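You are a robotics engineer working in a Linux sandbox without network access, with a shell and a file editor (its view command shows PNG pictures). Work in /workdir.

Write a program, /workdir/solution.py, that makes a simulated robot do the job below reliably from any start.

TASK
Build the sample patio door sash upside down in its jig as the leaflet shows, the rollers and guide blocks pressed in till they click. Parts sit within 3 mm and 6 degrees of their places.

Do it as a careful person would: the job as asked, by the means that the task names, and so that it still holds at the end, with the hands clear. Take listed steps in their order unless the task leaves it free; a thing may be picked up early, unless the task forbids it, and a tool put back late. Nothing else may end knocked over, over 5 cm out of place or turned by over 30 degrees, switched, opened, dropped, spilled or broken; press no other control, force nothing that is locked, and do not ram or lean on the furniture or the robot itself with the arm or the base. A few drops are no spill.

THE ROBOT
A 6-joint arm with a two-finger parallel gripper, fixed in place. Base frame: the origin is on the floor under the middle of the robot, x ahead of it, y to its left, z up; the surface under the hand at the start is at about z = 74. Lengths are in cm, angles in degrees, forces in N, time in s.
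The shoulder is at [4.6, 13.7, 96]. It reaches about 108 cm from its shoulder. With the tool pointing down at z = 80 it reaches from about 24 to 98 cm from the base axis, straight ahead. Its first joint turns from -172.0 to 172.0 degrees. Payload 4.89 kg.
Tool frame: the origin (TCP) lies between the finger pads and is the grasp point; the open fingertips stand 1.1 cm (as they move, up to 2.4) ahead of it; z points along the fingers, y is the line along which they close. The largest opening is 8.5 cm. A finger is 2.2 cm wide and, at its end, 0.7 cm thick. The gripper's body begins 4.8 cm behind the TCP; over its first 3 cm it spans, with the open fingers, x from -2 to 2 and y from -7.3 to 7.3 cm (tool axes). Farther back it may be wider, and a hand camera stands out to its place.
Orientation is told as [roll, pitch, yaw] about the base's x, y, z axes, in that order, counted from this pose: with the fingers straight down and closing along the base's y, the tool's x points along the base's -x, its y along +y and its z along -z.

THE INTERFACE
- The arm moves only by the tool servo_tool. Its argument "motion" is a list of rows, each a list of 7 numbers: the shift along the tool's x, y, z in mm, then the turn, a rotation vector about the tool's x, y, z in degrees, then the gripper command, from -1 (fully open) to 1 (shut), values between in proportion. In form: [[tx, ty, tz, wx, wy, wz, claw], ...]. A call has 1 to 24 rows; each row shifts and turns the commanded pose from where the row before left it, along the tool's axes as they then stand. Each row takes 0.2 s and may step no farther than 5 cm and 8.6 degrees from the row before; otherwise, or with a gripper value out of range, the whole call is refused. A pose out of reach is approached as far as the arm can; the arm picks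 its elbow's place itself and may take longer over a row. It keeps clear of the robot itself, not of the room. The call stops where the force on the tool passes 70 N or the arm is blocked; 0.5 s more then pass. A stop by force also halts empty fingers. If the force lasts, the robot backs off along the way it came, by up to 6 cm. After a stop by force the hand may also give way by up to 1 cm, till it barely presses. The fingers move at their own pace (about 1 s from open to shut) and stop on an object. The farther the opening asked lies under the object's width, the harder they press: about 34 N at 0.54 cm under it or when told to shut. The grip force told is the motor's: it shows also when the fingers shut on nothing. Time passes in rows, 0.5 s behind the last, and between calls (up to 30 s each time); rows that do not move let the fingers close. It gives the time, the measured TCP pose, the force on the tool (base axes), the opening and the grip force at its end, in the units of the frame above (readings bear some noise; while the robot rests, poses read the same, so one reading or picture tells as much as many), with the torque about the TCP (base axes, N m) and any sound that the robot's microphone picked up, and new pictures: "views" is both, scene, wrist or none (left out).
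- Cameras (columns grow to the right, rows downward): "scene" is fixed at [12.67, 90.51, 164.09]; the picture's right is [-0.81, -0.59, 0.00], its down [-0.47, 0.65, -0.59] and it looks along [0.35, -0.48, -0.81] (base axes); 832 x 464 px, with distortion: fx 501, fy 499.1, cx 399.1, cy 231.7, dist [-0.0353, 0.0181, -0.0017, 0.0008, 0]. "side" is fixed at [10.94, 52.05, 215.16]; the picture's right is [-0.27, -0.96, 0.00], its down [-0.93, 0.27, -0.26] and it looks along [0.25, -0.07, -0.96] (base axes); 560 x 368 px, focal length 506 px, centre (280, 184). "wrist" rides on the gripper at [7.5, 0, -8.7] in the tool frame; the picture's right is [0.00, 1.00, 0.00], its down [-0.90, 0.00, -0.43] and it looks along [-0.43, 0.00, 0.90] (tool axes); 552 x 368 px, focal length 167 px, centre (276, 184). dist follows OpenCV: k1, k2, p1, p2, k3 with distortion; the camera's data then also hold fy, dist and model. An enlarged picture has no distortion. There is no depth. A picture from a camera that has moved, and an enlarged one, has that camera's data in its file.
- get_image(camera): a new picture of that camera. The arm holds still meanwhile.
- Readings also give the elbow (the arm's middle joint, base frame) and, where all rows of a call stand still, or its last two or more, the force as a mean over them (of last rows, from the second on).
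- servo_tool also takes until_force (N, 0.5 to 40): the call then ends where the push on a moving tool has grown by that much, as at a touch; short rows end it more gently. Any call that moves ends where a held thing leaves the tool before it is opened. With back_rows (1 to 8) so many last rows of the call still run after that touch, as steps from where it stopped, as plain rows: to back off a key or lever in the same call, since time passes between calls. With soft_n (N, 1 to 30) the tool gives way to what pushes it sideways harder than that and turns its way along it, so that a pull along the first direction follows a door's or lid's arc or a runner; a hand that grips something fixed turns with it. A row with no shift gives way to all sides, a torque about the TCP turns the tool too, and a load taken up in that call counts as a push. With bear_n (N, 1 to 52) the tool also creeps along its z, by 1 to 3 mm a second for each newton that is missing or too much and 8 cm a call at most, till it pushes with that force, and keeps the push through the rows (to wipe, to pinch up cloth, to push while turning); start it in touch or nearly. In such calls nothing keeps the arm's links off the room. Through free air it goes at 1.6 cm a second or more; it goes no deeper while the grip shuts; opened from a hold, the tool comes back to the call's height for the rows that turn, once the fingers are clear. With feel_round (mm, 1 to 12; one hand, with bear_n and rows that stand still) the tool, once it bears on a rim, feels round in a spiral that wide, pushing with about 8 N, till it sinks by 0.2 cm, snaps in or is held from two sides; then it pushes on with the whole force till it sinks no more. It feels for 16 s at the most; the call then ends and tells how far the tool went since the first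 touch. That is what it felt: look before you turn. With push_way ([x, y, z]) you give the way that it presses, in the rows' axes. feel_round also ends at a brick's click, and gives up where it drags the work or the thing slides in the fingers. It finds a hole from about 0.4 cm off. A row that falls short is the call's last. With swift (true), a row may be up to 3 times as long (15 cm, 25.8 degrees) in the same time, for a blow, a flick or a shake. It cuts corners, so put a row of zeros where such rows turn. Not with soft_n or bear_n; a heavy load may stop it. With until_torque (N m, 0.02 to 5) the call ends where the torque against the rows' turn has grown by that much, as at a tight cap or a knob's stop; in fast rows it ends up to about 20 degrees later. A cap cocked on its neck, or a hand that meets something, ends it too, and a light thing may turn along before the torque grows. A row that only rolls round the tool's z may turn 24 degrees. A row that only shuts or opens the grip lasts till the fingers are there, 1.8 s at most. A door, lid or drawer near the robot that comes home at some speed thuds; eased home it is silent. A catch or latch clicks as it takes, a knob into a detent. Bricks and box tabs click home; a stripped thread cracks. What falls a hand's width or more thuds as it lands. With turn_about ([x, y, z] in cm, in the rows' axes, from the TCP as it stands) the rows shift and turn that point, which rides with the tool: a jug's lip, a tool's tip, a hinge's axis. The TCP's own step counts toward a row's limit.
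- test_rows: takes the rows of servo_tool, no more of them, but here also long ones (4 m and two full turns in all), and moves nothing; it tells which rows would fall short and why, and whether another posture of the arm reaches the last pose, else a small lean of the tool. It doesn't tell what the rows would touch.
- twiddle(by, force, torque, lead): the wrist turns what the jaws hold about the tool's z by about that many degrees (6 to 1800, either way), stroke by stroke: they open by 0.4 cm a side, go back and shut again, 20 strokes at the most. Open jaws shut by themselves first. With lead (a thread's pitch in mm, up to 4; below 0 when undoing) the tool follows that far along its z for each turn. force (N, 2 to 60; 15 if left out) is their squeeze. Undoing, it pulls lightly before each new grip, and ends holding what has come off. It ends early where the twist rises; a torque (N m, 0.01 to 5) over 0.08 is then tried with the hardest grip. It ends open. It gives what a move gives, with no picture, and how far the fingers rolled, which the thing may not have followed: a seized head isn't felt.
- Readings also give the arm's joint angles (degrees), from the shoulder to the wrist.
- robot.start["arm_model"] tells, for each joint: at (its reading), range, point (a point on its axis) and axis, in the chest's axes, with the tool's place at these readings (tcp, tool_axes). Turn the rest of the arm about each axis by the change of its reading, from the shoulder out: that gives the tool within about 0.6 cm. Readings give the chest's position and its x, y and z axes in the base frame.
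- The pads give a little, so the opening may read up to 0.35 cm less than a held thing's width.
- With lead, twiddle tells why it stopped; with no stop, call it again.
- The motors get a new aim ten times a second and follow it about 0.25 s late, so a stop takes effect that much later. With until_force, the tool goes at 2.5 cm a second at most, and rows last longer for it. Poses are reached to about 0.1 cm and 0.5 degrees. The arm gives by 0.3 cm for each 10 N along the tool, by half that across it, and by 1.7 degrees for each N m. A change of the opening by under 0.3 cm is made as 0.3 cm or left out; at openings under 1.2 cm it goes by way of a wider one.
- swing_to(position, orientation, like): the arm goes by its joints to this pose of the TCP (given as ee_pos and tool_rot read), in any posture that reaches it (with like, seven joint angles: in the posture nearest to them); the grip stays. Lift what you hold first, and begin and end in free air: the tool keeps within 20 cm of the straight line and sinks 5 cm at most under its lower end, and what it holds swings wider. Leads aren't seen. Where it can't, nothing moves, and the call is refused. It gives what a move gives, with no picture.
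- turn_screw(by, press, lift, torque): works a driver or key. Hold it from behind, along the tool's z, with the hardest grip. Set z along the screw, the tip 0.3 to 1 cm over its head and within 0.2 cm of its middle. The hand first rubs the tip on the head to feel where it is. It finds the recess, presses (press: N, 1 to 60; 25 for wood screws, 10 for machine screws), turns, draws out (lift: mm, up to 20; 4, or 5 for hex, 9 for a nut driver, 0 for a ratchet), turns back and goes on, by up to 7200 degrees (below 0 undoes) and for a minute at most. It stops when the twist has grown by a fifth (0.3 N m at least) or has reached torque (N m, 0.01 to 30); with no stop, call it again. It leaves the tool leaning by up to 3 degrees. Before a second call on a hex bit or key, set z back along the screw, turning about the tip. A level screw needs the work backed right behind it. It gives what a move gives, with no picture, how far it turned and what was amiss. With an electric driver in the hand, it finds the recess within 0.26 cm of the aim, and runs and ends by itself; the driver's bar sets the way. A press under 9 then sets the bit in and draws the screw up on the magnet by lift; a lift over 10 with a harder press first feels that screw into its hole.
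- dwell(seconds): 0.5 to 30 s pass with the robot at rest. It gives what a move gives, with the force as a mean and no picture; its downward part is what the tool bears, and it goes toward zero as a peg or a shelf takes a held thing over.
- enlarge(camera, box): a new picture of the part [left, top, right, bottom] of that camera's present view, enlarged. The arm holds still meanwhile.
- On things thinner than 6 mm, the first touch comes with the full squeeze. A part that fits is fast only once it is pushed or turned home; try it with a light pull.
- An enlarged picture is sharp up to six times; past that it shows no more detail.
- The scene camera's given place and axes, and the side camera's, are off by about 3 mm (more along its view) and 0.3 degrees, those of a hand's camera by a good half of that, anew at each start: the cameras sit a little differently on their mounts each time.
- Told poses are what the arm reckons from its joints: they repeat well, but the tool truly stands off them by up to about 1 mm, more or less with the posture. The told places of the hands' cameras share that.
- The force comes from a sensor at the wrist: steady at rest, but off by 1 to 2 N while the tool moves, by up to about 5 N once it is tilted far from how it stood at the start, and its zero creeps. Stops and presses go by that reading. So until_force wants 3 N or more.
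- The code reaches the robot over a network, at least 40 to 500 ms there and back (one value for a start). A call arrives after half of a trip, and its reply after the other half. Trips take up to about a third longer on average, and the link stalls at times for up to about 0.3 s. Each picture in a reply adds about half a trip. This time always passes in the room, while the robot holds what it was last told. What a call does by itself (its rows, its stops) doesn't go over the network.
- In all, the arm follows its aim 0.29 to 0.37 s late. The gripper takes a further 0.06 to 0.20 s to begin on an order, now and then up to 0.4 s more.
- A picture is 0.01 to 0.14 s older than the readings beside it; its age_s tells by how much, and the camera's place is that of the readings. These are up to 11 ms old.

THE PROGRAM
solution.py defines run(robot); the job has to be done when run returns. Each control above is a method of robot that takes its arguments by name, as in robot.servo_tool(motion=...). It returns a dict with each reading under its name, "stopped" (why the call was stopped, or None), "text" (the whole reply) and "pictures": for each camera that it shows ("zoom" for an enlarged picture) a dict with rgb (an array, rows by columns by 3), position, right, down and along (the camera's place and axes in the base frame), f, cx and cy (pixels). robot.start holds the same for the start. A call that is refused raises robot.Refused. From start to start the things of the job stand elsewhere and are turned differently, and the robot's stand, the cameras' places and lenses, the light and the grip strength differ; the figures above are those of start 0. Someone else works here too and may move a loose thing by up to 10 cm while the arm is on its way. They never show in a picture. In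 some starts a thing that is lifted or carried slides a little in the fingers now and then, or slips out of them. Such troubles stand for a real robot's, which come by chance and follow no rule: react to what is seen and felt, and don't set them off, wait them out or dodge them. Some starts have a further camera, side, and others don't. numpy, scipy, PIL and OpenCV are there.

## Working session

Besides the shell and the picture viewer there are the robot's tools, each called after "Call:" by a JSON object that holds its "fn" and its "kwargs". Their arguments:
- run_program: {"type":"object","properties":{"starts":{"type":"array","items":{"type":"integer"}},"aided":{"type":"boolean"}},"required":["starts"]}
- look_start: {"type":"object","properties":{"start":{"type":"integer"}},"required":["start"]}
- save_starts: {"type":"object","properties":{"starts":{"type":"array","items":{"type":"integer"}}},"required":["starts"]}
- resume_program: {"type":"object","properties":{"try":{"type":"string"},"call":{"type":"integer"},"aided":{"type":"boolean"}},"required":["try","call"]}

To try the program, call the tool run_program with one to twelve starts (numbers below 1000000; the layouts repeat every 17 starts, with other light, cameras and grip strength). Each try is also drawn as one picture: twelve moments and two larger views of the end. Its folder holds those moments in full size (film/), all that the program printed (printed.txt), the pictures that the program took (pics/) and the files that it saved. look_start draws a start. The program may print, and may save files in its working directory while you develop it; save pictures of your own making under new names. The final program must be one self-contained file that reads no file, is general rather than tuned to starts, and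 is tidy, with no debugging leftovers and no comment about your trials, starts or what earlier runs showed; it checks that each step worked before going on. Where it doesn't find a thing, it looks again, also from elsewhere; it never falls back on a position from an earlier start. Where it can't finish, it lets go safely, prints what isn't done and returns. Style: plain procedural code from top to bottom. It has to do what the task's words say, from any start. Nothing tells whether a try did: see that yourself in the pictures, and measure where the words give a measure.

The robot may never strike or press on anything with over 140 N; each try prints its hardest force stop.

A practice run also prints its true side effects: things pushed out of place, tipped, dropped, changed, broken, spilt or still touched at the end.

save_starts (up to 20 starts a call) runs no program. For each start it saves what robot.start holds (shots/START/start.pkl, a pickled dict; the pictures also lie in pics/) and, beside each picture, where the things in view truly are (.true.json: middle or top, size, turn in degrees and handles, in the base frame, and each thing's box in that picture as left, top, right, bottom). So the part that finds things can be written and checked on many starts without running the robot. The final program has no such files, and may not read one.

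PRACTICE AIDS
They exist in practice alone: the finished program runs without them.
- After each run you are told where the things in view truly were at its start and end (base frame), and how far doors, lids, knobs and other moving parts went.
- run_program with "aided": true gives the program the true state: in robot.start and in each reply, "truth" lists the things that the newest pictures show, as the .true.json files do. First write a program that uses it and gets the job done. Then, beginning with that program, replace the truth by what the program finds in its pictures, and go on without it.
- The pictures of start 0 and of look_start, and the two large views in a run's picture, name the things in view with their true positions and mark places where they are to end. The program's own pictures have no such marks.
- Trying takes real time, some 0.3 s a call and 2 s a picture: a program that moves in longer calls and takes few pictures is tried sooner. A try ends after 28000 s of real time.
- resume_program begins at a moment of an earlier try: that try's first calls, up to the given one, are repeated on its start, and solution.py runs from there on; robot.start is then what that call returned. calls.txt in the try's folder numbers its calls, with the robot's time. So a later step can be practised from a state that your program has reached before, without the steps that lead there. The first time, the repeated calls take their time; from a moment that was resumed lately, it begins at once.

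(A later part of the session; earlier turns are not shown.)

Call:
{"fn": "run_program", "kwargs": {"starts": [0,1,2,3,4,5,6,7,8]}}

```text
start 0: the program ran to its end; ended at 42 s after 24 calls; force stops 0; side effects: none; picture: runs/016_start0/film.png
truly, at the start (base frame, cm): head rail middle [46.0, 69.7, 75.6], turned -92.0 degrees; corner peg middle [51.1, 71.7, 76.5], turned 2.0 degrees; corner peg middle [50.3, 53.8, 76.5], turned 32.0 degrees; corner peg middle [41.0, 56.9, 76.5], turned -129.0 degrees; corner peg middle [64.7, 80.7, 76.5], turned 114.0 degrees; sash stile middle [62.5, 19.0, 80.0], turned -43.0 degrees; sash stile middle [67.4, 34.1, 80.0], turned 73.0 degrees; acrylic pane middle [57.2, 67.4, 81.5], turned -90.0 degrees; roller rail middle [43.3, 39.2, 76.2], turned -97.0 degrees; dust seal middle [43.3, 3.6, 75.2], turned -63.0 degrees; sash roller middle [48.5, 21.9, 74.7], turned -135.0 degrees; guide block middle [64.1, 24.6, 75.1], turned 112.0 degrees; sash roller middle [78.2, 35.8, 74.7], turned -90.0 degrees; guide block middle [49.2, 15.1, 75.1], turned 136.0 degrees; oil bottle middle [67.0, -4.3, 78.9], turned -90.0 degrees; track brush middle [63.7, -10.3, 78.3], turned -90.0 degrees
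truly, at the end (base frame, cm): head rail middle [46.0, 69.7, 75.6], turned -92.0 degrees; corner peg middle [51.1, 71.7, 76.5], turned 2.0 degrees; corner peg middle [50.3, 53.8, 76.5], turned 32.0 degrees; corner peg middle [41.0, 56.9, 76.5], turned -129.0 degrees; corner peg middle [64.7, 80.7, 76.5], turned 114.0 degrees; sash stile middle [62.5, 19.0, 80.0], turned -43.0 degrees; sash stile middle [67.4, 34.1, 80.0], turned 73.0 degrees; acrylic pane middle [57.2, 67.4, 81.5], turned -90.0 degrees; roller rail middle [43.3, 39.2, 76.2], turned -97.0 degrees; dust seal middle [43.3, 3.6, 75.2], turned -63.0 degrees; sash roller middle [48.5, 21.9, 74.7], turned -135.0 degrees; guide block middle [64.1, 24.6, 75.1], turned 112.0 degrees; sash roller middle [78.2, 35.8, 74.7], turned -90.0 degrees; guide block middle [49.2, 15.1, 75.1], turned 136.0 degrees; pane holder middle [57.4, 67.4, 75.5], turned -90.0 degrees; leaflet middle [76.4, 61.9, 88.7], turned -90.0 degrees
missing []

start 1: the program ran to its end; ended at 38 s after 24 calls; force stops 0; side effects: none; picture: runs/016_start1/film.png
truly, at the start (base frame, cm): head rail middle [50.6, 76.7, 75.6], turned 83.0 degrees; corner peg middle [45.0, 73.8, 76.5], turned -115.0 degrees; corner peg middle [57.5, 78.8, 76.5], turned 100.0 degrees; corner peg middle [45.3, 49.3, 76.5], turned -143.0 degrees; corner peg middle [53.1, 40.8, 76.5], turned 173.0 degrees; sash stile middle [50.4, 47.7, 80.0], turned 116.0 degrees; sash stile middle [70.0, 20.8, 80.0], turned 102.0 degrees; acrylic pane middle [64.1, 74.6, 81.5], turned -94.0 degrees; roller rail middle [44.1, 34.3, 76.2], turned -95.0 degrees; dust seal middle [78.2, 17.5, 75.2], turned -78.0 degrees; sash roller middle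 [49.4, 16.3, 74.7], turned 65.0 degrees; guide block middle [73.5, 36.6, 75.1], turned 131.0 degrees; sash roller middle [57.1, 17.3, 74.7], turned -7.0 degrees; guide block middle [58.2, 26.1, 75.1], turned 56.0 degrees
truly, at the end (base frame, cm): head rail middle [50.6, 76.7, 75.6], turned 83.0 degrees; corner peg middle [45.0, 73.8, 76.5], turned -115.0 degrees; corner peg middle [57.5, 78.8, 76.5], turned 100.0 degrees; corner peg middle [45.3, 49.3, 76.5], turned -143.0 degrees; corner peg middle [53.1, 40.8, 76.5], turned 173.0 degrees; sash stile middle [50.4, 47.7, 80.0], turned 116.0 degrees; sash stile middle [70.0, 20.8, 80.0], turned 102.0 degrees; acrylic pane middle [64.1, 74.6, 81.5], turned -94.0 degrees; roller rail middle [44.1, 34.3, 76.2], turned -95.0 degrees; dust seal middle [78.2, 17.5, 75.2], turned -78.0 degrees; sash roller middle [49.4, 16.3, 74.7], turned 65.0 degrees; guide block middle [73.5, 36.6, 75.1], turned 131.0 degrees; sash roller middle [57.1, 17.3, 74.7], turned -7.0 degrees; guide block middle [58.2, 26.1, 75.1], turned 56.0 degrees; leaflet middle [76.1, 64.2, 88.7], turned -91.0 degrees; pane holder middle [64.3, 74.6, 75.5], turned -94.0 degrees
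missing []

start 2: the program ran to its end; ended at 38 s after 24 calls; force stops 0; side effects: none; picture: runs/016_start2/film.png
truly, at the start (base frame, cm): head rail middle [49.1, 61.5, 75.6], turned -95.0 degrees; corner peg middle [55.2, 72.3, 76.5], turned 9.0 degrees; corner peg middle [54.3, 58.7, 76.5], turned 31.0 degrees; corner peg middle [63.0, 56.3, 76.5], turned 113.0 degrees; corner peg middle [72.2, 71.6, 76.5], turned -40.0 degrees; sash stile middle [53.8, 13.1, 80.0], turned -12.0 degrees; sash stile middle [71.7, 31.4, 80.0], turned -172.0 degrees; acrylic pane middle [70.4, 60.0, 81.5], turned -80.0 degrees; roller rail middle [51.9, 32.7, 76.2], turned -81.0 degrees; dust seal middle [59.1, -5.5, 75.2], turned -7.0 degrees; sash roller middle [79.4, 5.3, 74.7], turned 124.0 degrees; guide block middle [59.1, 3.0, 75.1], turned -162.0 degrees; sash roller middle [72.8, 25.7, 74.7], turned 7.0 degrees; guide block middle [74.1, 16.1, 75.1], turned -135.0 degrees
truly, at the end (base frame, cm): head rail middle [49.1, 61.5, 75.6], turned -95.0 degrees; corner peg middle [55.2, 72.3, 76.5], turned 9.0 degrees; corner peg middle [54.3, 58.7, 76.5], turned 31.0 degrees; corner peg middle [63.0, 56.3, 76.5], turned 113.0 degrees; corner peg middle [72.2, 71.6, 76.5], turned -40.0 degrees; sash stile middle [53.8, 13.1, 80.0], turned -12.0 degrees; sash stile middle [71.7, 31.4, 80.0], turned -172.0 degrees; acrylic pane middle [70.4, 60.0, 81.5], turned -80.0 degrees; roller rail middle [51.9, 32.7, 76.2], turned -81.0 degrees; dust seal middle [59.1, -5.5, 75.2], turned -7.0 degrees; sash roller middle [79.4, 5.3, 74.7], turned 124.0 degrees; guide block middle [59.1, 3.0, 75.1], turned -162.0 degrees; sash roller middle [72.8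, 25.7, 74.7], turned 7.0 degrees; guide block middle [74.1, 16.1, 75.1], turned -135.0 degrees; leaflet middle [82.9, 52.5, 88.7], turned -90.0 degrees; pane holder middle [70.7, 60.0, 75.5], turned -80.0 degrees
missing []

start 3: the program ran to its end; ended at 35 s after 24 calls; force stops 0; side effects: none; picture: runs/016_start3/film.png
truly, at the start (base frame, cm): head rail middle [58.8, 56.7, 75.6], turned 114.0 degrees; corner peg middle [70.7, 63.6, 76.5], turned -122.0 degrees; corner peg middle [71.5, 55.5, 76.5], turned 103.0 degrees; corner peg middle [83.6, 52.6, 76.5], turned -9.0 degrees; corner peg middle [53.5, 39.1, 76.5], turned -105.0 degrees; sash stile middle [68.5, 8.3, 80.0], turned 175.0 degrees; sash stile middle [69.9, 14.2, 80.0], turned -145.0 degrees; acrylic pane middle [78.6, 62.2, 81.5], turned -89.0 degrees; roller rail middle [60.2, 30.4, 76.2], turned -81.0 degrees; dust seal middle [91.7, 24.9, 75.2], turned -89.0 degrees; sash roller middle [68.9, -2.2, 74.7], turned -1.0 degrees; guide block middle [68.0, 21.8, 75.1], turned -170.0 degrees; sash roller middle [81.0, 12.1, 74.7], turned -113.0 degrees; guide block middle [59.9, 16.0, 75.1], turned -91.0 degrees
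truly, at the end (base frame, cm): head rail middle [58.8, 56.7, 75.6], turned 114.0 degrees; corner peg middle [70.7, 63.6, 76.5], turned -122.0 degrees; corner peg middle [71.5, 55.5, 76.5], turned 103.0 degrees; corner peg middle [83.6, 52.6, 76.5], turned -9.0 degrees; corner peg middle [53.5, 39.1, 76.5], turned -105.0 degrees; sash stile middle [68.5, 8.3, 80.0], turned 175.0 degrees; sash stile middle [69.9, 14.2, 80.0], turned -145.0 degrees; acrylic pane middle [78.6, 62.2, 81.5], turned -89.0 degrees; roller rail middle [60.2, 30.4, 76.2], turned -81.0 degrees; dust seal middle [91.7, 24.9, 75.2], turned -89.0 degrees; sash roller middle [68.9, -2.2, 74.7], turned -1.0 degrees; guide block middle [68.0, 21.8, 75.1], turned -170.0 degrees; sash roller middle [81.0, 12.1, 74.7], turned -113.0 degrees; guide block middle [59.9, 16.0, 75.1], turned -91.0 degrees; leaflet middle [93.0, 52.7, 88.7], turned -89.0 degrees; pane holder middle [78.9, 62.2, 75.5], turned -89.0 degrees
missing []

start 4: the program ran to its end; ended at 37 s after 24 calls; force stops 0; side effects: none; picture: runs/016_start4/film.png
truly, at the start (base frame, cm): head rail middle [49.0, 65.0, 75.6], turned -90.0 degrees; corner peg middle [54.5, 54.0, 76.5], turned 97.0 degrees; corner peg middle [49.1, 44.4, 76.5], turned 99.0 degrees; corner peg middle [54.3, 49.4, 76.5], turned 150.0 degrees; corner peg middle [53.1, 66.3, 76.5], turned -58.0 degrees; sash stile middle [54.5, 0.2, 80.0], turned -97.0 degrees; sash stile middle [62.5, 11.9, 80.0], turned 66.0 degrees; acrylic pane middle [67.5, 68.9, 81.5], turned -92.0 degrees; roller rail middle [52.2, 30.0, 76.2], turned -77.0 degrees; dust seal middle [76.3, 19.9, 75.2], turned -165.0 degrees; sash roller middle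 [64.5, 19.1, 74.7], turned -144.0 degrees; guide block middle [53.6, 11.9, 75.1], turned -152.0 degrees; sash roller middle [47.6, 12.6, 74.7], turned 57.0 degrees; guide block middle [80.9, 25.0, 75.1], turned -139.0 degrees
truly, at the end (base frame, cm): head rail middle [49.0, 65.0, 75.6], turned -90.0 degrees; corner peg middle [54.5, 54.0, 76.5], turned 97.0 degrees; corner peg middle [49.1, 44.4, 76.5], turned 99.0 degrees; corner peg middle [54.3, 49.4, 76.5], turned 150.0 degrees; corner peg middle [53.1, 66.3, 76.5], turned -58.0 degrees; sash stile middle [54.5, 0.2, 80.0], turned -97.0 degrees; sash stile middle [62.5, 11.9, 80.0], turned 66.0 degrees; acrylic pane middle [67.5, 68.9, 81.5], turned -92.0 degrees; roller rail middle [52.2, 30.0, 76.2], turned -77.0 degrees; dust seal middle [76.3, 19.9, 75.2], turned -165.0 degrees; sash roller middle [64.5, 19.1, 74.7], turned -144.0 degrees; guide block middle [53.6, 11.9, 75.1], turned -152.0 degrees; sash roller middle [47.6, 12.6, 74.7], turned 57.0 degrees; guide block middle [80.9, 25.0, 75.1], turned -139.0 degrees; leaflet middle [81.9, 53.6, 88.7], turned -95.0 degrees; pane holder middle [67.8, 68.9, 75.5], turned -92.0 degrees
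missing []

start 5: the program ran to its end; ended at 37 s after 24 calls; force stops 0; side effects: none; picture: runs/016_start5/film.png
truly, at the start (base frame, cm): head rail middle [61.8, 73.2, 75.6], turned -101.0 degrees; corner peg middle [55.6, 82.4, 76.5], turned 109.0 degrees; corner peg middle [81.6, 46.6, 76.5], turned -62.0 degrees; corner peg middle [65.9, 47.5, 76.5], turned 75.0 degrees; corner peg middle [69.6, 73.7, 76.5], turned 47.0 degrees; sash stile middle [89.2, 27.3, 80.0], turned 130.0 degrees; sash stile middle [77.2, 28.8, 80.0], turned 128.0 degrees; acrylic pane middle [78.9, 72.7, 81.5], turned -115.0 degrees; roller rail middle [60.5, 44.8, 76.2], turned -96.0 degrees; dust seal middle [81.9, 39.3, 75.2], turned -156.0 degrees; sash roller middle [68.0, 13.0, 74.7], turned 34.0 degrees; guide block middle [66.2, 21.8, 75.1], turned -43.0 degrees; sash roller middle [59.3, 26.2, 74.7], turned 113.0 degrees; guide block middle [73.8, 20.9, 75.1], turned 26.0 degrees
truly, at the end (base frame, cm): head rail middle [61.8, 73.2, 75.6], turned -101.0 degrees; corner peg middle [55.6, 82.4, 76.5], turned 109.0 degrees; corner peg middle [81.6, 46.6, 76.5], turned -62.0 degrees; corner peg middle [65.9, 47.5, 76.5], turned 75.0 degrees; corner peg middle [69.6, 73.7, 76.5], turned 47.0 degrees; sash stile middle [89.2, 27.3, 80.0], turned 130.0 degrees; sash stile middle [77.2, 28.8, 80.0], turned 128.0 degrees; acrylic pane middle [78.9, 72.7, 81.5], turned -115.0 degrees; roller rail middle [60.5, 44.8, 76.2], turned -96.0 degrees; dust seal middle [81.9, 39.3, 75.2], turned -156.0 degrees; sash roller middle [68.0, 13.0, 74.7], turned 34.0 degrees; guide block middle [66.2, 21.8, 75.1], turned -43.0 degrees; sash roller middle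 [59.3, 26.2, 74.7], turned 113.0 degrees; guide block middle [73.8, 20.9, 75.1], turned 26.0 degrees; pane holder middle [79.1, 72.6, 75.5], turned -115.0 degrees; leaflet middle [93.2, 66.9, 88.7], turned -89.0 degrees
missing []

start 6: the program ran to its end; ended at 34 s after 24 calls; force stops 0; side effects: none; picture: runs/016_start6/film.png
truly, at the start (base frame, cm): head rail middle [47.5, 74.9, 75.6], turned -84.0 degrees; corner peg middle [47.2, 60.1, 76.5], turned -117.0 degrees; corner peg middle [40.4, 77.6, 76.5], turned -114.0 degrees; corner peg middle [64.5, 59.1, 76.5], turned -169.0 degrees; corner peg middle [41.0, 42.3, 76.5], turned -74.0 degrees; sash stile middle [46.9, 9.2, 80.0], turned -61.0 degrees; sash stile middle [51.9, 31.1, 80.0], turned -68.0 degrees; acrylic pane middle [56.5, 67.0, 81.5], turned -70.0 degrees; roller rail middle [40.7, 58.0, 76.2], turned 83.0 degrees; dust seal middle [63.8, 9.3, 75.2], turned -57.0 degrees; sash roller middle [56.3, 19.6, 74.7], turned 113.0 degrees; guide block middle [65.9, 26.6, 75.1], turned -149.0 degrees; sash roller middle [69.3, 19.8, 74.7], turned -93.0 degrees; guide block middle [72.5, 34.4, 75.1], turned -122.0 degrees
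truly, at the end (base frame, cm): head rail middle [47.5, 74.9, 75.6], turned -84.0 degrees; corner peg middle [47.2, 60.1, 76.5], turned -117.0 degrees; corner peg middle [40.4, 77.6, 76.5], turned -114.0 degrees; corner peg middle [64.5, 59.1, 76.5], turned -169.0 degrees; corner peg middle [41.0, 42.3, 76.5], turned -74.0 degrees; sash stile middle [46.9, 9.2, 80.0], turned -61.0 degrees; sash stile middle [51.9, 31.1, 80.0], turned -68.0 degrees; acrylic pane middle [56.5, 67.0, 81.5], turned -70.0 degrees; roller rail middle [40.7, 58.0, 76.2], turned 83.0 degrees; dust seal middle [63.8, 9.3, 75.2], turned -57.0 degrees; sash roller middle [56.3, 19.6, 74.7], turned 113.0 degrees; guide block middle [65.9, 26.6, 75.1], turned -149.0 degrees; sash roller middle [69.3, 19.8, 74.7], turned -93.0 degrees; guide block middle [72.5, 34.4, 75.1], turned -122.0 degrees; pane holder middle [56.8, 67.0, 75.5], turned -70.0 degrees; leaflet middle [76.0, 62.3, 88.7], turned -93.0 degrees
missing []

start 7: the program ran to its end; ended at 37 s after 24 calls; force stops 0; side effects: none; picture: runs/016_start7/film.png
truly, at the start (base frame, cm): head rail middle [50.1, 59.4, 75.6], turned -87.0 degrees; corner peg middle [55.9, 55.6, 76.5], turned -33.0 degrees; corner peg middle [55.6, 64.6, 76.5], turned 164.0 degrees; corner peg middle [55.6, 38.6, 76.5], turned -144.0 degrees; corner peg middle [54.3, 43.8, 76.5], turned 27.0 degrees; sash stile middle [48.3, 21.2, 80.0], turned 82.0 degrees; sash stile middle [47.8, 4.9, 80.0], turned 86.0 degrees; acrylic pane middle [68.7, 60.0, 81.5], turned -90.0 degrees; roller rail middle [54.2, 21.8, 76.2], turned -86.0 degrees; dust seal middle [67.1, -4.7, 75.2], turned 165.0 degrees; sash roller middle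 [47.5, 14.9, 74.7], turned -167.0 degrees; guide block middle [76.5, 17.8, 75.1], turned 139.0 degrees; sash roller middle [70.0, 7.9, 74.7], turned 115.0 degrees; guide block middle [72.0, 15.9, 75.1], turned 159.0 degrees; oil bottle middle [72.0, -14.3, 78.9], turned -90.0 degrees; track brush middle [68.7, -20.3, 78.3], turned -90.0 degrees
truly, at the end (base frame, cm): head rail middle [50.1, 59.4, 75.6], turned -87.0 degrees; corner peg middle [55.9, 55.6, 76.5], turned -33.0 degrees; corner peg middle [55.6, 64.6, 76.5], turned 164.0 degrees; corner peg middle [55.6, 38.6, 76.5], turned -144.0 degrees; corner peg middle [54.3, 43.8, 76.5], turned 27.0 degrees; sash stile middle [48.3, 21.2, 80.0], turned 82.0 degrees; sash stile middle [47.8, 4.9, 80.0], turned 86.0 degrees; acrylic pane middle [68.7, 60.0, 81.5], turned -90.0 degrees; roller rail middle [54.2, 21.8, 76.2], turned -86.0 degrees; dust seal middle [67.1, -4.7, 75.2], turned 165.0 degrees; sash roller middle [47.5, 14.9, 74.7], turned -167.0 degrees; guide block middle [76.5, 17.8, 75.1], turned 139.0 degrees; sash roller middle [70.0, 7.9, 74.7], turned 115.0 degrees; guide block middle [72.0, 15.9, 75.1], turned 159.0 degrees; leaflet middle [81.7, 53.0, 88.7], turned -94.0 degrees; pane holder middle [69.0, 60.0, 75.5], turned -90.0 degrees
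missing []

start 8: the program ran to its end; ended at 40 s after 24 calls; force stops 0; side effects: none; picture: runs/016_start8/film.png
truly, at the start (base frame, cm): head rail middle [64.2, 58.8, 75.6], turned -91.0 degrees; corner peg middle [68.6, 72.0, 76.5], turned -116.0 degrees; corner peg middle [56.0, 59.4, 76.5], turned -29.0 degrees; corner peg middle [81.2, 48.8, 76.5], turned -17.0 degrees; corner peg middle [77.3, 73.8, 76.5], turned 136.0 degrees; sash stile middle [86.1, 25.0, 80.0], turned 151.0 degrees; sash stile middle [74.9, 9.8, 80.0], turned -147.0 degrees; acrylic pane middle [75.8, 62.3, 81.5], turned -99.0 degrees; roller rail middle [62.5, 34.3, 76.2], turned -103.0 degrees; dust seal middle [57.9, 19.3, 75.2], turned -143.0 degrees; sash roller middle [84.7, 3.1, 74.7], turned 137.0 degrees; guide block middle [87.4, 13.0, 75.1], turned 103.0 degrees; sash roller middle [80.6, 17.7, 74.7], turned 109.0 degrees; guide block middle [57.0, 13.6, 75.1], turned -40.0 degrees
truly, at the end (base frame, cm): head rail middle [64.2, 58.8, 75.6], turned -91.0 degrees; corner peg middle [68.6, 72.0, 76.5], turned -116.0 degrees; corner peg middle [56.0, 59.4, 76.5], turned -29.0 degrees; corner peg middle [81.2, 48.8, 76.5], turned -17.0 degrees; corner peg middle [77.3, 73.8, 76.5], turned 136.0 degrees; sash stile middle [86.1, 25.0, 80.0], turned 151.0 degrees; sash stile middle [74.9, 9.8, 80.0], turned -147.0 degrees; acrylic pane middle [75.8, 62.3, 81.5], turned -99.0 degrees; roller rail middle [62.5, 34.3, 76.2], turned -103.0 degrees; dust seal middle [57.9, 19.3, 75.2], turned -143.0 degrees; sash roller middle [84.7, 3.1, 74.7], turned 137.0 degrees; guide block middle [87.4, 13.0, 75.1], turned 103.0 degrees; sash roller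 middle [80.6, 17.7, 74.7], turned 109.0 degrees; guide block middle [57.0, 13.6, 75.1], turned -40.0 degrees; pane holder middle [76.1, 62.3, 75.5], turned -99.0 degrees; leaflet middle [92.0, 58.7, 88.7], turned -91.0 degrees
missing []
```

Call:
{"fn": "run_program", "kwargs": {"starts": [9,10,11,12,13,14,15,16]}}

```text
start 9: the program ran to its end; ended at 38 s after 24 calls; force stops 0; side effects: none; picture: runs/017_start9/film.png
truly, at the start (base frame, cm): head rail middle [48.4, 43.7, 75.6], turned 90.0 degrees; corner peg middle [58.8, 60.5, 76.5], turned -52.0 degrees; corner peg middle [55.2, 70.6, 76.5], turned 152.0 degrees; corner peg middle [49.4, 74.2, 76.5], turned 155.0 degrees; corner peg middle [54.2, 63.8, 76.5], turned 54.0 degrees; sash stile middle [69.4, 22.1, 80.0], turned -55.0 degrees; sash stile middle [66.3, 10.9, 80.0], turned -177.0 degrees; acrylic pane middle [66.0, 64.1, 81.5], turned -97.0 degrees; roller rail middle [53.6, 40.2, 76.2], turned -88.0 degrees; dust seal middle [76.6, 8.0, 75.2], turned -166.0 degrees; sash roller middle [56.0, 18.3, 74.7], turned -135.0 degrees; guide block middle [74.1, 14.4, 75.1], turned 106.0 degrees; sash roller middle [78.1, 26.3, 74.7], turned -130.0 degrees; guide block middle [53.7, 11.2, 75.1], turned 37.0 degrees; oil bottle middle [72.0, -9.3, 78.9], turned -90.0 degrees; track brush middle [68.7, -15.3, 78.3], turned -90.0 degrees
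truly, at the end (base frame, cm): head rail middle [48.4, 43.7, 75.6], turned 90.0 degrees; corner peg middle [58.8, 60.5, 76.5], turned -52.0 degrees; corner peg middle [55.2, 70.6, 76.5], turned 152.0 degrees; corner peg middle [49.4, 74.2, 76.5], turned 155.0 degrees; corner peg middle [54.2, 63.8, 76.5], turned 54.0 degrees; sash stile middle [69.4, 22.1, 80.0], turned -55.0 degrees; sash stile middle [66.3, 10.9, 80.0], turned -177.0 degrees; acrylic pane middle [66.0, 64.1, 81.5], turned -97.0 degrees; roller rail middle [53.6, 40.2, 76.2], turned -88.0 degrees; dust seal middle [76.6, 8.0, 75.2], turned -166.0 degrees; sash roller middle [56.0, 18.3, 74.7], turned -135.0 degrees; guide block middle [74.1, 14.4, 75.1], turned 106.0 degrees; sash roller middle [78.1, 26.3, 74.7], turned -130.0 degrees; guide block middle [53.7, 11.2, 75.1], turned 37.0 degrees; leaflet middle [81.7, 55.8, 88.7], turned -92.0 degrees; pane holder middle [66.2, 64.1, 75.5], turned -97.0 degrees
missing []

start 10: the program ran to its end; ended at 32 s after 24 calls; force stops 0; side effects: none; picture: runs/017_start10/film.png
truly, at the start (base frame, cm): head rail middle [52.3, 65.4, 75.6], turned -85.0 degrees; corner peg middle [62.2, 62.8, 76.5], turned 110.0 degrees; corner peg middle [58.5, 68.1, 76.5], turned 171.0 degrees; corner peg middle [60.7, 55.2, 76.5], turned 107.0 degrees; corner peg middle [68.3, 19.9, 76.5], turned -49.0 degrees; sash stile middle [59.0, 38.6, 80.0], turned 122.0 degrees; sash stile middle [61.7, -3.5, 80.0], turned 123.0 degrees; acrylic pane middle [75.3, 62.4, 81.5], turned -83.0 degrees; roller rail middle [52.5, 40.2, 76.2], turned -98.0 degrees; dust seal middle [77.3, 36.2, 75.2], turned 140.0 degrees; sash roller middle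 [58.6, 19.4, 74.7], turned -61.0 degrees; guide block middle [78.0, 22.4, 75.1], turned -33.0 degrees; sash roller middle [70.2, 12.7, 74.7], turned 50.0 degrees; guide block middle [63.4, 9.2, 75.1], turned 110.0 degrees; oil bottle middle [77.0, -9.3, 78.9], turned -90.0 degrees; track brush middle [73.7, -15.3, 78.3], turned -90.0 degrees
truly, at the end (base frame, cm): head rail middle [52.3, 65.4, 75.6], turned -85.0 degrees; corner peg middle [62.2, 62.8, 76.5], turned 110.0 degrees; corner peg middle [58.5, 68.1, 76.5], turned 171.0 degrees; corner peg middle [60.7, 55.2, 76.5], turned 107.0 degrees; corner peg middle [68.3, 19.9, 76.5], turned -49.0 degrees; sash stile middle [59.0, 38.6, 80.0], turned 122.0 degrees; sash stile middle [61.7, -3.5, 80.0], turned 123.0 degrees; acrylic pane middle [75.3, 62.4, 81.5], turned -83.0 degrees; roller rail middle [52.5, 40.2, 76.2], turned -98.0 degrees; dust seal middle [77.3, 36.2, 75.2], turned 140.0 degrees; sash roller middle [58.6, 19.4, 74.7], turned -61.0 degrees; guide block middle [78.0, 22.4, 75.1], turned -33.0 degrees; sash roller middle [70.2, 12.7, 74.7], turned 50.0 degrees; guide block middle [63.4, 9.2, 75.1], turned 110.0 degrees; pane holder middle [75.5, 62.5, 75.5], turned -83.0 degrees; leaflet middle [88.1, 57.9, 88.7], turned -91.0 degrees
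missing []

start 11: the program ran to its end; ended at 35 s after 24 calls; force stops 0; side effects: none; picture: runs/017_start11/film.png
truly, at the start (base frame, cm): head rail middle [54.1, 70.6, 75.6], turned -91.0 degrees; corner peg middle [66.6, 79.9, 76.5], turned 123.0 degrees; corner peg middle [77.1, 55.7, 76.5], turned 80.0 degrees; corner peg middle [49.3, 59.4, 76.5], turned -90.0 degrees; corner peg middle [71.9, 81.1, 76.5], turned 69.0 degrees; sash stile middle [61.6, 7.3, 80.0], turned 117.0 degrees; sash stile middle [90.8, 34.1, 80.0], turned 66.0 degrees; acrylic pane middle [63.6, 68.2, 81.5], turned -122.0 degrees; roller rail middle [55.7, 44.8, 76.2], turned -106.0 degrees; dust seal middle [56.2, 11.2, 75.2], turned 8.0 degrees; sash roller middle [70.9, 21.5, 74.7], turned -61.0 degrees; guide block middle [62.1, 20.4, 75.1], turned -2.0 degrees; sash roller middle [81.0, 37.2, 74.7], turned 100.0 degrees; guide block middle [72.8, 15.5, 75.1], turned -70.0 degrees; oil bottle middle [77.0, -4.3, 78.9], turned -90.0 degrees; track brush middle [73.7, -10.3, 78.3], turned -90.0 degrees
truly, at the end (base frame, cm): head rail middle [54.1, 70.6, 75.6], turned -91.0 degrees; corner peg middle [66.6, 79.9, 76.5], turned 123.0 degrees; corner peg middle [77.1, 55.7, 76.5], turned 80.0 degrees; corner peg middle [49.3, 59.4, 76.5], turned -90.0 degrees; corner peg middle [71.9, 81.1, 76.5], turned 69.0 degrees; sash stile middle [61.6, 7.3, 80.0], turned 117.0 degrees; sash stile middle [90.8, 34.1, 80.0], turned 66.0 degrees; acrylic pane middle [63.6, 68.2, 81.5], turned -122.0 degrees; roller rail middle [55.7, 44.8, 76.2], turned -106.0 degrees; dust seal middle [56.2, 11.2, 75.2], turned 8.0 degrees; sash roller middle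 [70.9, 21.5, 74.7], turned -61.0 degrees; guide block middle [62.1, 20.4, 75.1], turned -2.0 degrees; sash roller middle [81.0, 37.2, 74.7], turned 100.0 degrees; guide block middle [72.8, 15.5, 75.1], turned -70.0 degrees; pane holder middle [63.8, 68.0, 75.5], turned -122.0 degrees; leaflet middle [87.7, 63.5, 88.7], turned -90.0 degrees
missing []

start 12: the program ran to its end; ended at 35 s after 24 calls; force stops 0; side effects: none; picture: runs/017_start12/film.png
truly, at the start (base frame, cm): head rail middle [54.0, 65.6, 75.6], turned -93.0 degrees; corner peg middle [59.6, 61.0, 76.5], turned -40.0 degrees; corner peg middle [59.4, 41.0, 76.5], turned 33.0 degrees; corner peg middle [66.6, 52.7, 76.5], turned 156.0 degrees; corner peg middle [67.3, 72.3, 76.5], turned 27.0 degrees; sash stile middle [56.5, 34.0, 80.0], turned 103.0 degrees; sash stile middle [70.0, 14.3, 80.0], turned -66.0 degrees; acrylic pane middle [74.4, 62.7, 81.5], turned -90.0 degrees; roller rail middle [83.8, 24.7, 76.2], turned 47.0 degrees; dust seal middle [81.1, 5.5, 75.2], turned -47.0 degrees; sash roller middle [64.6, 3.8, 74.7], turned -41.0 degrees; guide block middle [56.9, 14.8, 75.1], turned 43.0 degrees; sash roller middle [50.3, 36.3, 74.7], turned 104.0 degrees; guide block middle [61.5, 11.8, 75.1], turned 162.0 degrees
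truly, at the end (base frame, cm): head rail middle [54.0, 65.6, 75.6], turned -93.0 degrees; corner peg middle [59.6, 61.0, 76.5], turned -40.0 degrees; corner peg middle [59.4, 41.0, 76.5], turned 33.0 degrees; corner peg middle [66.6, 52.7, 76.5], turned 156.0 degrees; corner peg middle [67.3, 72.3, 76.5], turned 27.0 degrees; sash stile middle [56.5, 34.0, 80.0], turned 103.0 degrees; sash stile middle [70.0, 14.3, 80.0], turned -66.0 degrees; acrylic pane middle [74.4, 62.7, 81.5], turned -90.0 degrees; roller rail middle [83.8, 24.7, 76.2], turned 47.0 degrees; dust seal middle [81.1, 5.5, 75.2], turned -47.0 degrees; sash roller middle [64.6, 3.8, 74.7], turned -41.0 degrees; guide block middle [56.9, 14.8, 75.1], turned 43.0 degrees; sash roller middle [50.3, 36.3, 74.7], turned 104.0 degrees; guide block middle [61.5, 11.8, 75.1], turned 162.0 degrees; leaflet middle [87.0, 57.4, 88.7], turned -92.0 degrees; pane holder middle [74.6, 62.7, 75.5], turned -90.0 degrees
missing []

start 13: the program ran to its end; ended at 38 s after 24 calls; force stops 0; side effects: none; picture: runs/017_start13/film.png
truly, at the start (base frame, cm): head rail middle [54.6, 71.9, 75.6], turned -90.0 degrees; corner peg middle [63.5, 65.4, 76.5], turned 13.0 degrees; corner peg middle [67.0, 70.2, 76.5], turned -156.0 degrees; corner peg middle [59.4, 77.8, 76.5], turned 119.0 degrees; corner peg middle [68.7, 65.5, 76.5], turned -152.0 degrees; sash stile middle [80.0, 16.6, 80.0], turned -86.0 degrees; sash stile middle [74.7, 51.5, 80.0], turned -105.0 degrees; acrylic pane middle [73.3, 79.5, 81.5], turned -89.0 degrees; roller rail middle [55.8, 41.4, 76.2], turned -98.0 degrees; dust seal middle [61.1, 24.2, 75.2], turned -98.0 degrees; sash roller middle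 [58.2, 16.7, 74.7], turned -174.0 degrees; guide block middle [72.2, 25.7, 75.1], turned 126.0 degrees; sash roller middle [86.5, 38.6, 74.7], turned 110.0 degrees; guide block middle [66.1, 30.4, 75.1], turned -156.0 degrees
truly, at the end (base frame, cm): head rail middle [54.6, 71.9, 75.6], turned -90.0 degrees; corner peg middle [63.5, 65.4, 76.5], turned 13.0 degrees; corner peg middle [67.0, 70.2, 76.5], turned -156.0 degrees; corner peg middle [59.4, 77.8, 76.5], turned 119.0 degrees; corner peg middle [68.7, 65.5, 76.5], turned -152.0 degrees; sash stile middle [80.0, 16.6, 80.0], turned -86.0 degrees; sash stile middle [74.7, 51.5, 80.0], turned -105.0 degrees; acrylic pane middle [73.3, 79.5, 81.5], turned -89.0 degrees; roller rail middle [55.8, 41.4, 76.2], turned -98.0 degrees; dust seal middle [61.1, 24.2, 75.2], turned -98.0 degrees; sash roller middle [58.2, 16.7, 74.7], turned -174.0 degrees; guide block middle [72.2, 25.7, 75.1], turned 126.0 degrees; sash roller middle [86.5, 38.6, 74.7], turned 110.0 degrees; guide block middle [66.1, 30.4, 75.1], turned -156.0 degrees; leaflet middle [86.1, 67.5, 88.7], turned -92.0 degrees; pane holder middle [73.6, 79.5, 75.5], turned -89.0 degrees
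missing []

start 14: the program ran to its end; ended at 40 s after 24 calls; force stops 0; side effects: none; picture: runs/017_start14/film.png
truly, at the start (base frame, cm): head rail middle [50.5, 66.2, 75.6], turned -91.0 degrees; corner peg middle [61.4, 54.7, 76.5], turned 154.0 degrees; corner peg middle [65.5, 55.3, 76.5], turned -13.0 degrees; corner peg middle [52.7, 49.6, 76.5], turned 68.0 degrees; corner peg middle [69.4, 38.8, 76.5], turned 59.0 degrees; sash stile middle [66.9, 13.3, 80.0], turned -98.0 degrees; sash stile middle [49.7, 16.7, 80.0], turned -126.0 degrees; acrylic pane middle [64.8, 69.1, 81.5], turned -87.0 degrees; roller rail middle [51.5, 33.3, 76.2], turned 97.0 degrees; dust seal middle [75.2, 5.8, 75.2], turned 113.0 degrees; sash roller middle [48.5, 10.1, 74.7], turned 71.0 degrees; guide block middle [84.1, 14.9, 75.1], turned 137.0 degrees; sash roller middle [57.3, 12.9, 74.7], turned 3.0 degrees; guide block middle [55.5, 2.6, 75.1], turned -39.0 degrees; oil bottle middle [72.0, -9.3, 78.9], turned -90.0 degrees; track brush middle [68.7, -15.3, 78.3], turned -90.0 degrees
truly, at the end (base frame, cm): head rail middle [50.5, 66.2, 75.6], turned -91.0 degrees; corner peg middle [61.4, 54.7, 76.5], turned 154.0 degrees; corner peg middle [65.5, 55.3, 76.5], turned -13.0 degrees; corner peg middle [52.7, 49.6, 76.5], turned 68.0 degrees; corner peg middle [69.4, 38.8, 76.5], turned 59.0 degrees; sash stile middle [66.9, 13.3, 80.0], turned -98.0 degrees; sash stile middle [49.7, 16.7, 80.0], turned -126.0 degrees; acrylic pane middle [64.8, 69.1, 81.5], turned -87.0 degrees; roller rail middle [51.5, 33.3, 76.2], turned 97.0 degrees; dust seal middle [75.2, 5.8, 75.2], turned 113.0 degrees; sash roller middle [48.5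, 10.1, 74.7], turned 71.0 degrees; guide block middle [84.1, 14.9, 75.1], turned 137.0 degrees; sash roller middle [57.3, 12.9, 74.7], turned 3.0 degrees; guide block middle [55.5, 2.6, 75.1], turned -39.0 degrees; leaflet middle [81.0, 52.2, 88.7], turned -87.0 degrees; pane holder middle [65.1, 69.1, 75.5], turned -87.0 degrees
missing []

start 15: the program ran to its end; ended at 39 s after 24 calls; force stops 0; side effects: none; picture: runs/017_start15/film.png
truly, at the start (base frame, cm): head rail middle [64.6, 53.3, 75.6], turned -86.0 degrees; corner peg middle [67.5, 36.9, 76.5], turned -174.0 degrees; corner peg middle [70.6, 62.5, 76.5], turned 157.0 degrees; corner peg middle [72.9, 71.9, 76.5], turned 4.0 degrees; corner peg middle [69.8, 44.6, 76.5], turned 144.0 degrees; sash stile middle [98.7, 2.4, 80.0], turned -154.0 degrees; sash stile middle [69.1, 28.3, 80.0], turned -130.0 degrees; acrylic pane middle [83.1, 61.1, 81.5], turned -98.0 degrees; roller rail middle [63.6, 24.1, 76.2], turned -91.0 degrees; dust seal middle [90.9, 28.4, 75.2], turned -1.0 degrees; sash roller middle [69.1, 9.2, 74.7], turned -102.0 degrees; guide block middle [68.8, -0.1, 75.1], turned -17.0 degrees; sash roller middle [91.7, 8.4, 74.7], turned -78.0 degrees; guide block middle [71.2, 16.5, 75.1], turned -34.0 degrees
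truly, at the end (base frame, cm): head rail middle [64.6, 53.3, 75.6], turned -86.0 degrees; corner peg middle [67.5, 36.9, 76.5], turned -174.0 degrees; corner peg middle [70.6, 62.5, 76.5], turned 157.0 degrees; corner peg middle [72.9, 71.9, 76.5], turned 4.0 degrees; corner peg middle [69.8, 44.6, 76.5], turned 144.0 degrees; sash stile middle [98.7, 2.4, 80.0], turned -154.0 degrees; sash stile middle [69.1, 28.3, 80.0], turned -130.0 degrees; acrylic pane middle [83.1, 61.1, 81.5], turned -98.0 degrees; roller rail middle [63.6, 24.1, 76.2], turned -91.0 degrees; dust seal middle [90.9, 28.4, 75.2], turned -1.0 degrees; sash roller middle [69.1, 9.2, 74.7], turned -102.0 degrees; guide block middle [68.8, -0.1, 75.1], turned -17.0 degrees; sash roller middle [91.7, 8.4, 74.7], turned -78.0 degrees; guide block middle [71.2, 16.5, 75.1], turned -34.0 degrees; leaflet middle [97.8, 52.5, 88.7], turned -90.0 degrees; pane holder middle [83.3, 61.0, 75.5], turned -98.0 degrees
missing []

start 16: the program ran to its end; ended at 41 s after 24 calls; force stops 0; side effects: none; picture: runs/017_start16/film.png
truly, at the start (base frame, cm): head rail middle [51.9, 63.6, 75.6], turned 104.0 degrees; corner peg middle [60.3, 67.7, 76.5], turned -102.0 degrees; corner peg middle [69.2, 41.5, 76.5], turned -139.0 degrees; corner peg middle [60.6, 59.8, 76.5], turned 71.0 degrees; corner peg middle [59.2, 78.0, 76.5], turned -80.0 degrees; sash stile middle [56.2, 34.4, 80.0], turned 160.0 degrees; sash stile middle [74.1, -0.1, 80.0], turned -86.0 degrees; acrylic pane middle [69.2, 65.2, 81.5], turned -93.0 degrees; roller rail middle [48.1, 30.3, 76.2], turned -93.0 degrees; dust seal middle [67.5, 10.2, 75.2], turned 110.0 degrees; sash roller middle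 [50.3, 13.2, 74.7], turned 8.0 degrees; guide block middle [74.3, 22.2, 75.1], turned 100.0 degrees; sash roller middle [61.6, 5.4, 74.7], turned 40.0 degrees; guide block middle [79.1, 24.7, 75.1], turned 9.0 degrees; oil bottle middle [72.0, -9.3, 78.9], turned -90.0 degrees; track brush middle [68.7, -15.3, 78.3], turned -90.0 degrees
truly, at the end (base frame, cm): head rail middle [51.9, 63.6, 75.6], turned 104.0 degrees; corner peg middle [60.3, 67.7, 76.5], turned -102.0 degrees; corner peg middle [69.2, 41.5, 76.5], turned -139.0 degrees; corner peg middle [60.6, 59.8, 76.5], turned 71.0 degrees; corner peg middle [59.2, 78.0, 76.5], turned -80.0 degrees; sash stile middle [56.2, 34.4, 80.0], turned 160.0 degrees; sash stile middle [74.1, -0.1, 80.0], turned -86.0 degrees; acrylic pane middle [69.2, 65.2, 81.5], turned -93.0 degrees; roller rail middle [48.1, 30.3, 76.2], turned -93.0 degrees; dust seal middle [67.5, 10.2, 75.2], turned 110.0 degrees; sash roller middle [50.3, 13.2, 74.7], turned 8.0 degrees; guide block middle [74.3, 22.2, 75.1], turned 100.0 degrees; sash roller middle [61.6, 5.4, 74.7], turned 40.0 degrees; guide block middle [79.1, 24.7, 75.1], turned 9.0 degrees; leaflet middle [82.2, 54.4, 88.7], turned -94.0 degrees; pane holder middle [69.4, 65.2, 75.5], turned -93.0 degrees
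missing []
```

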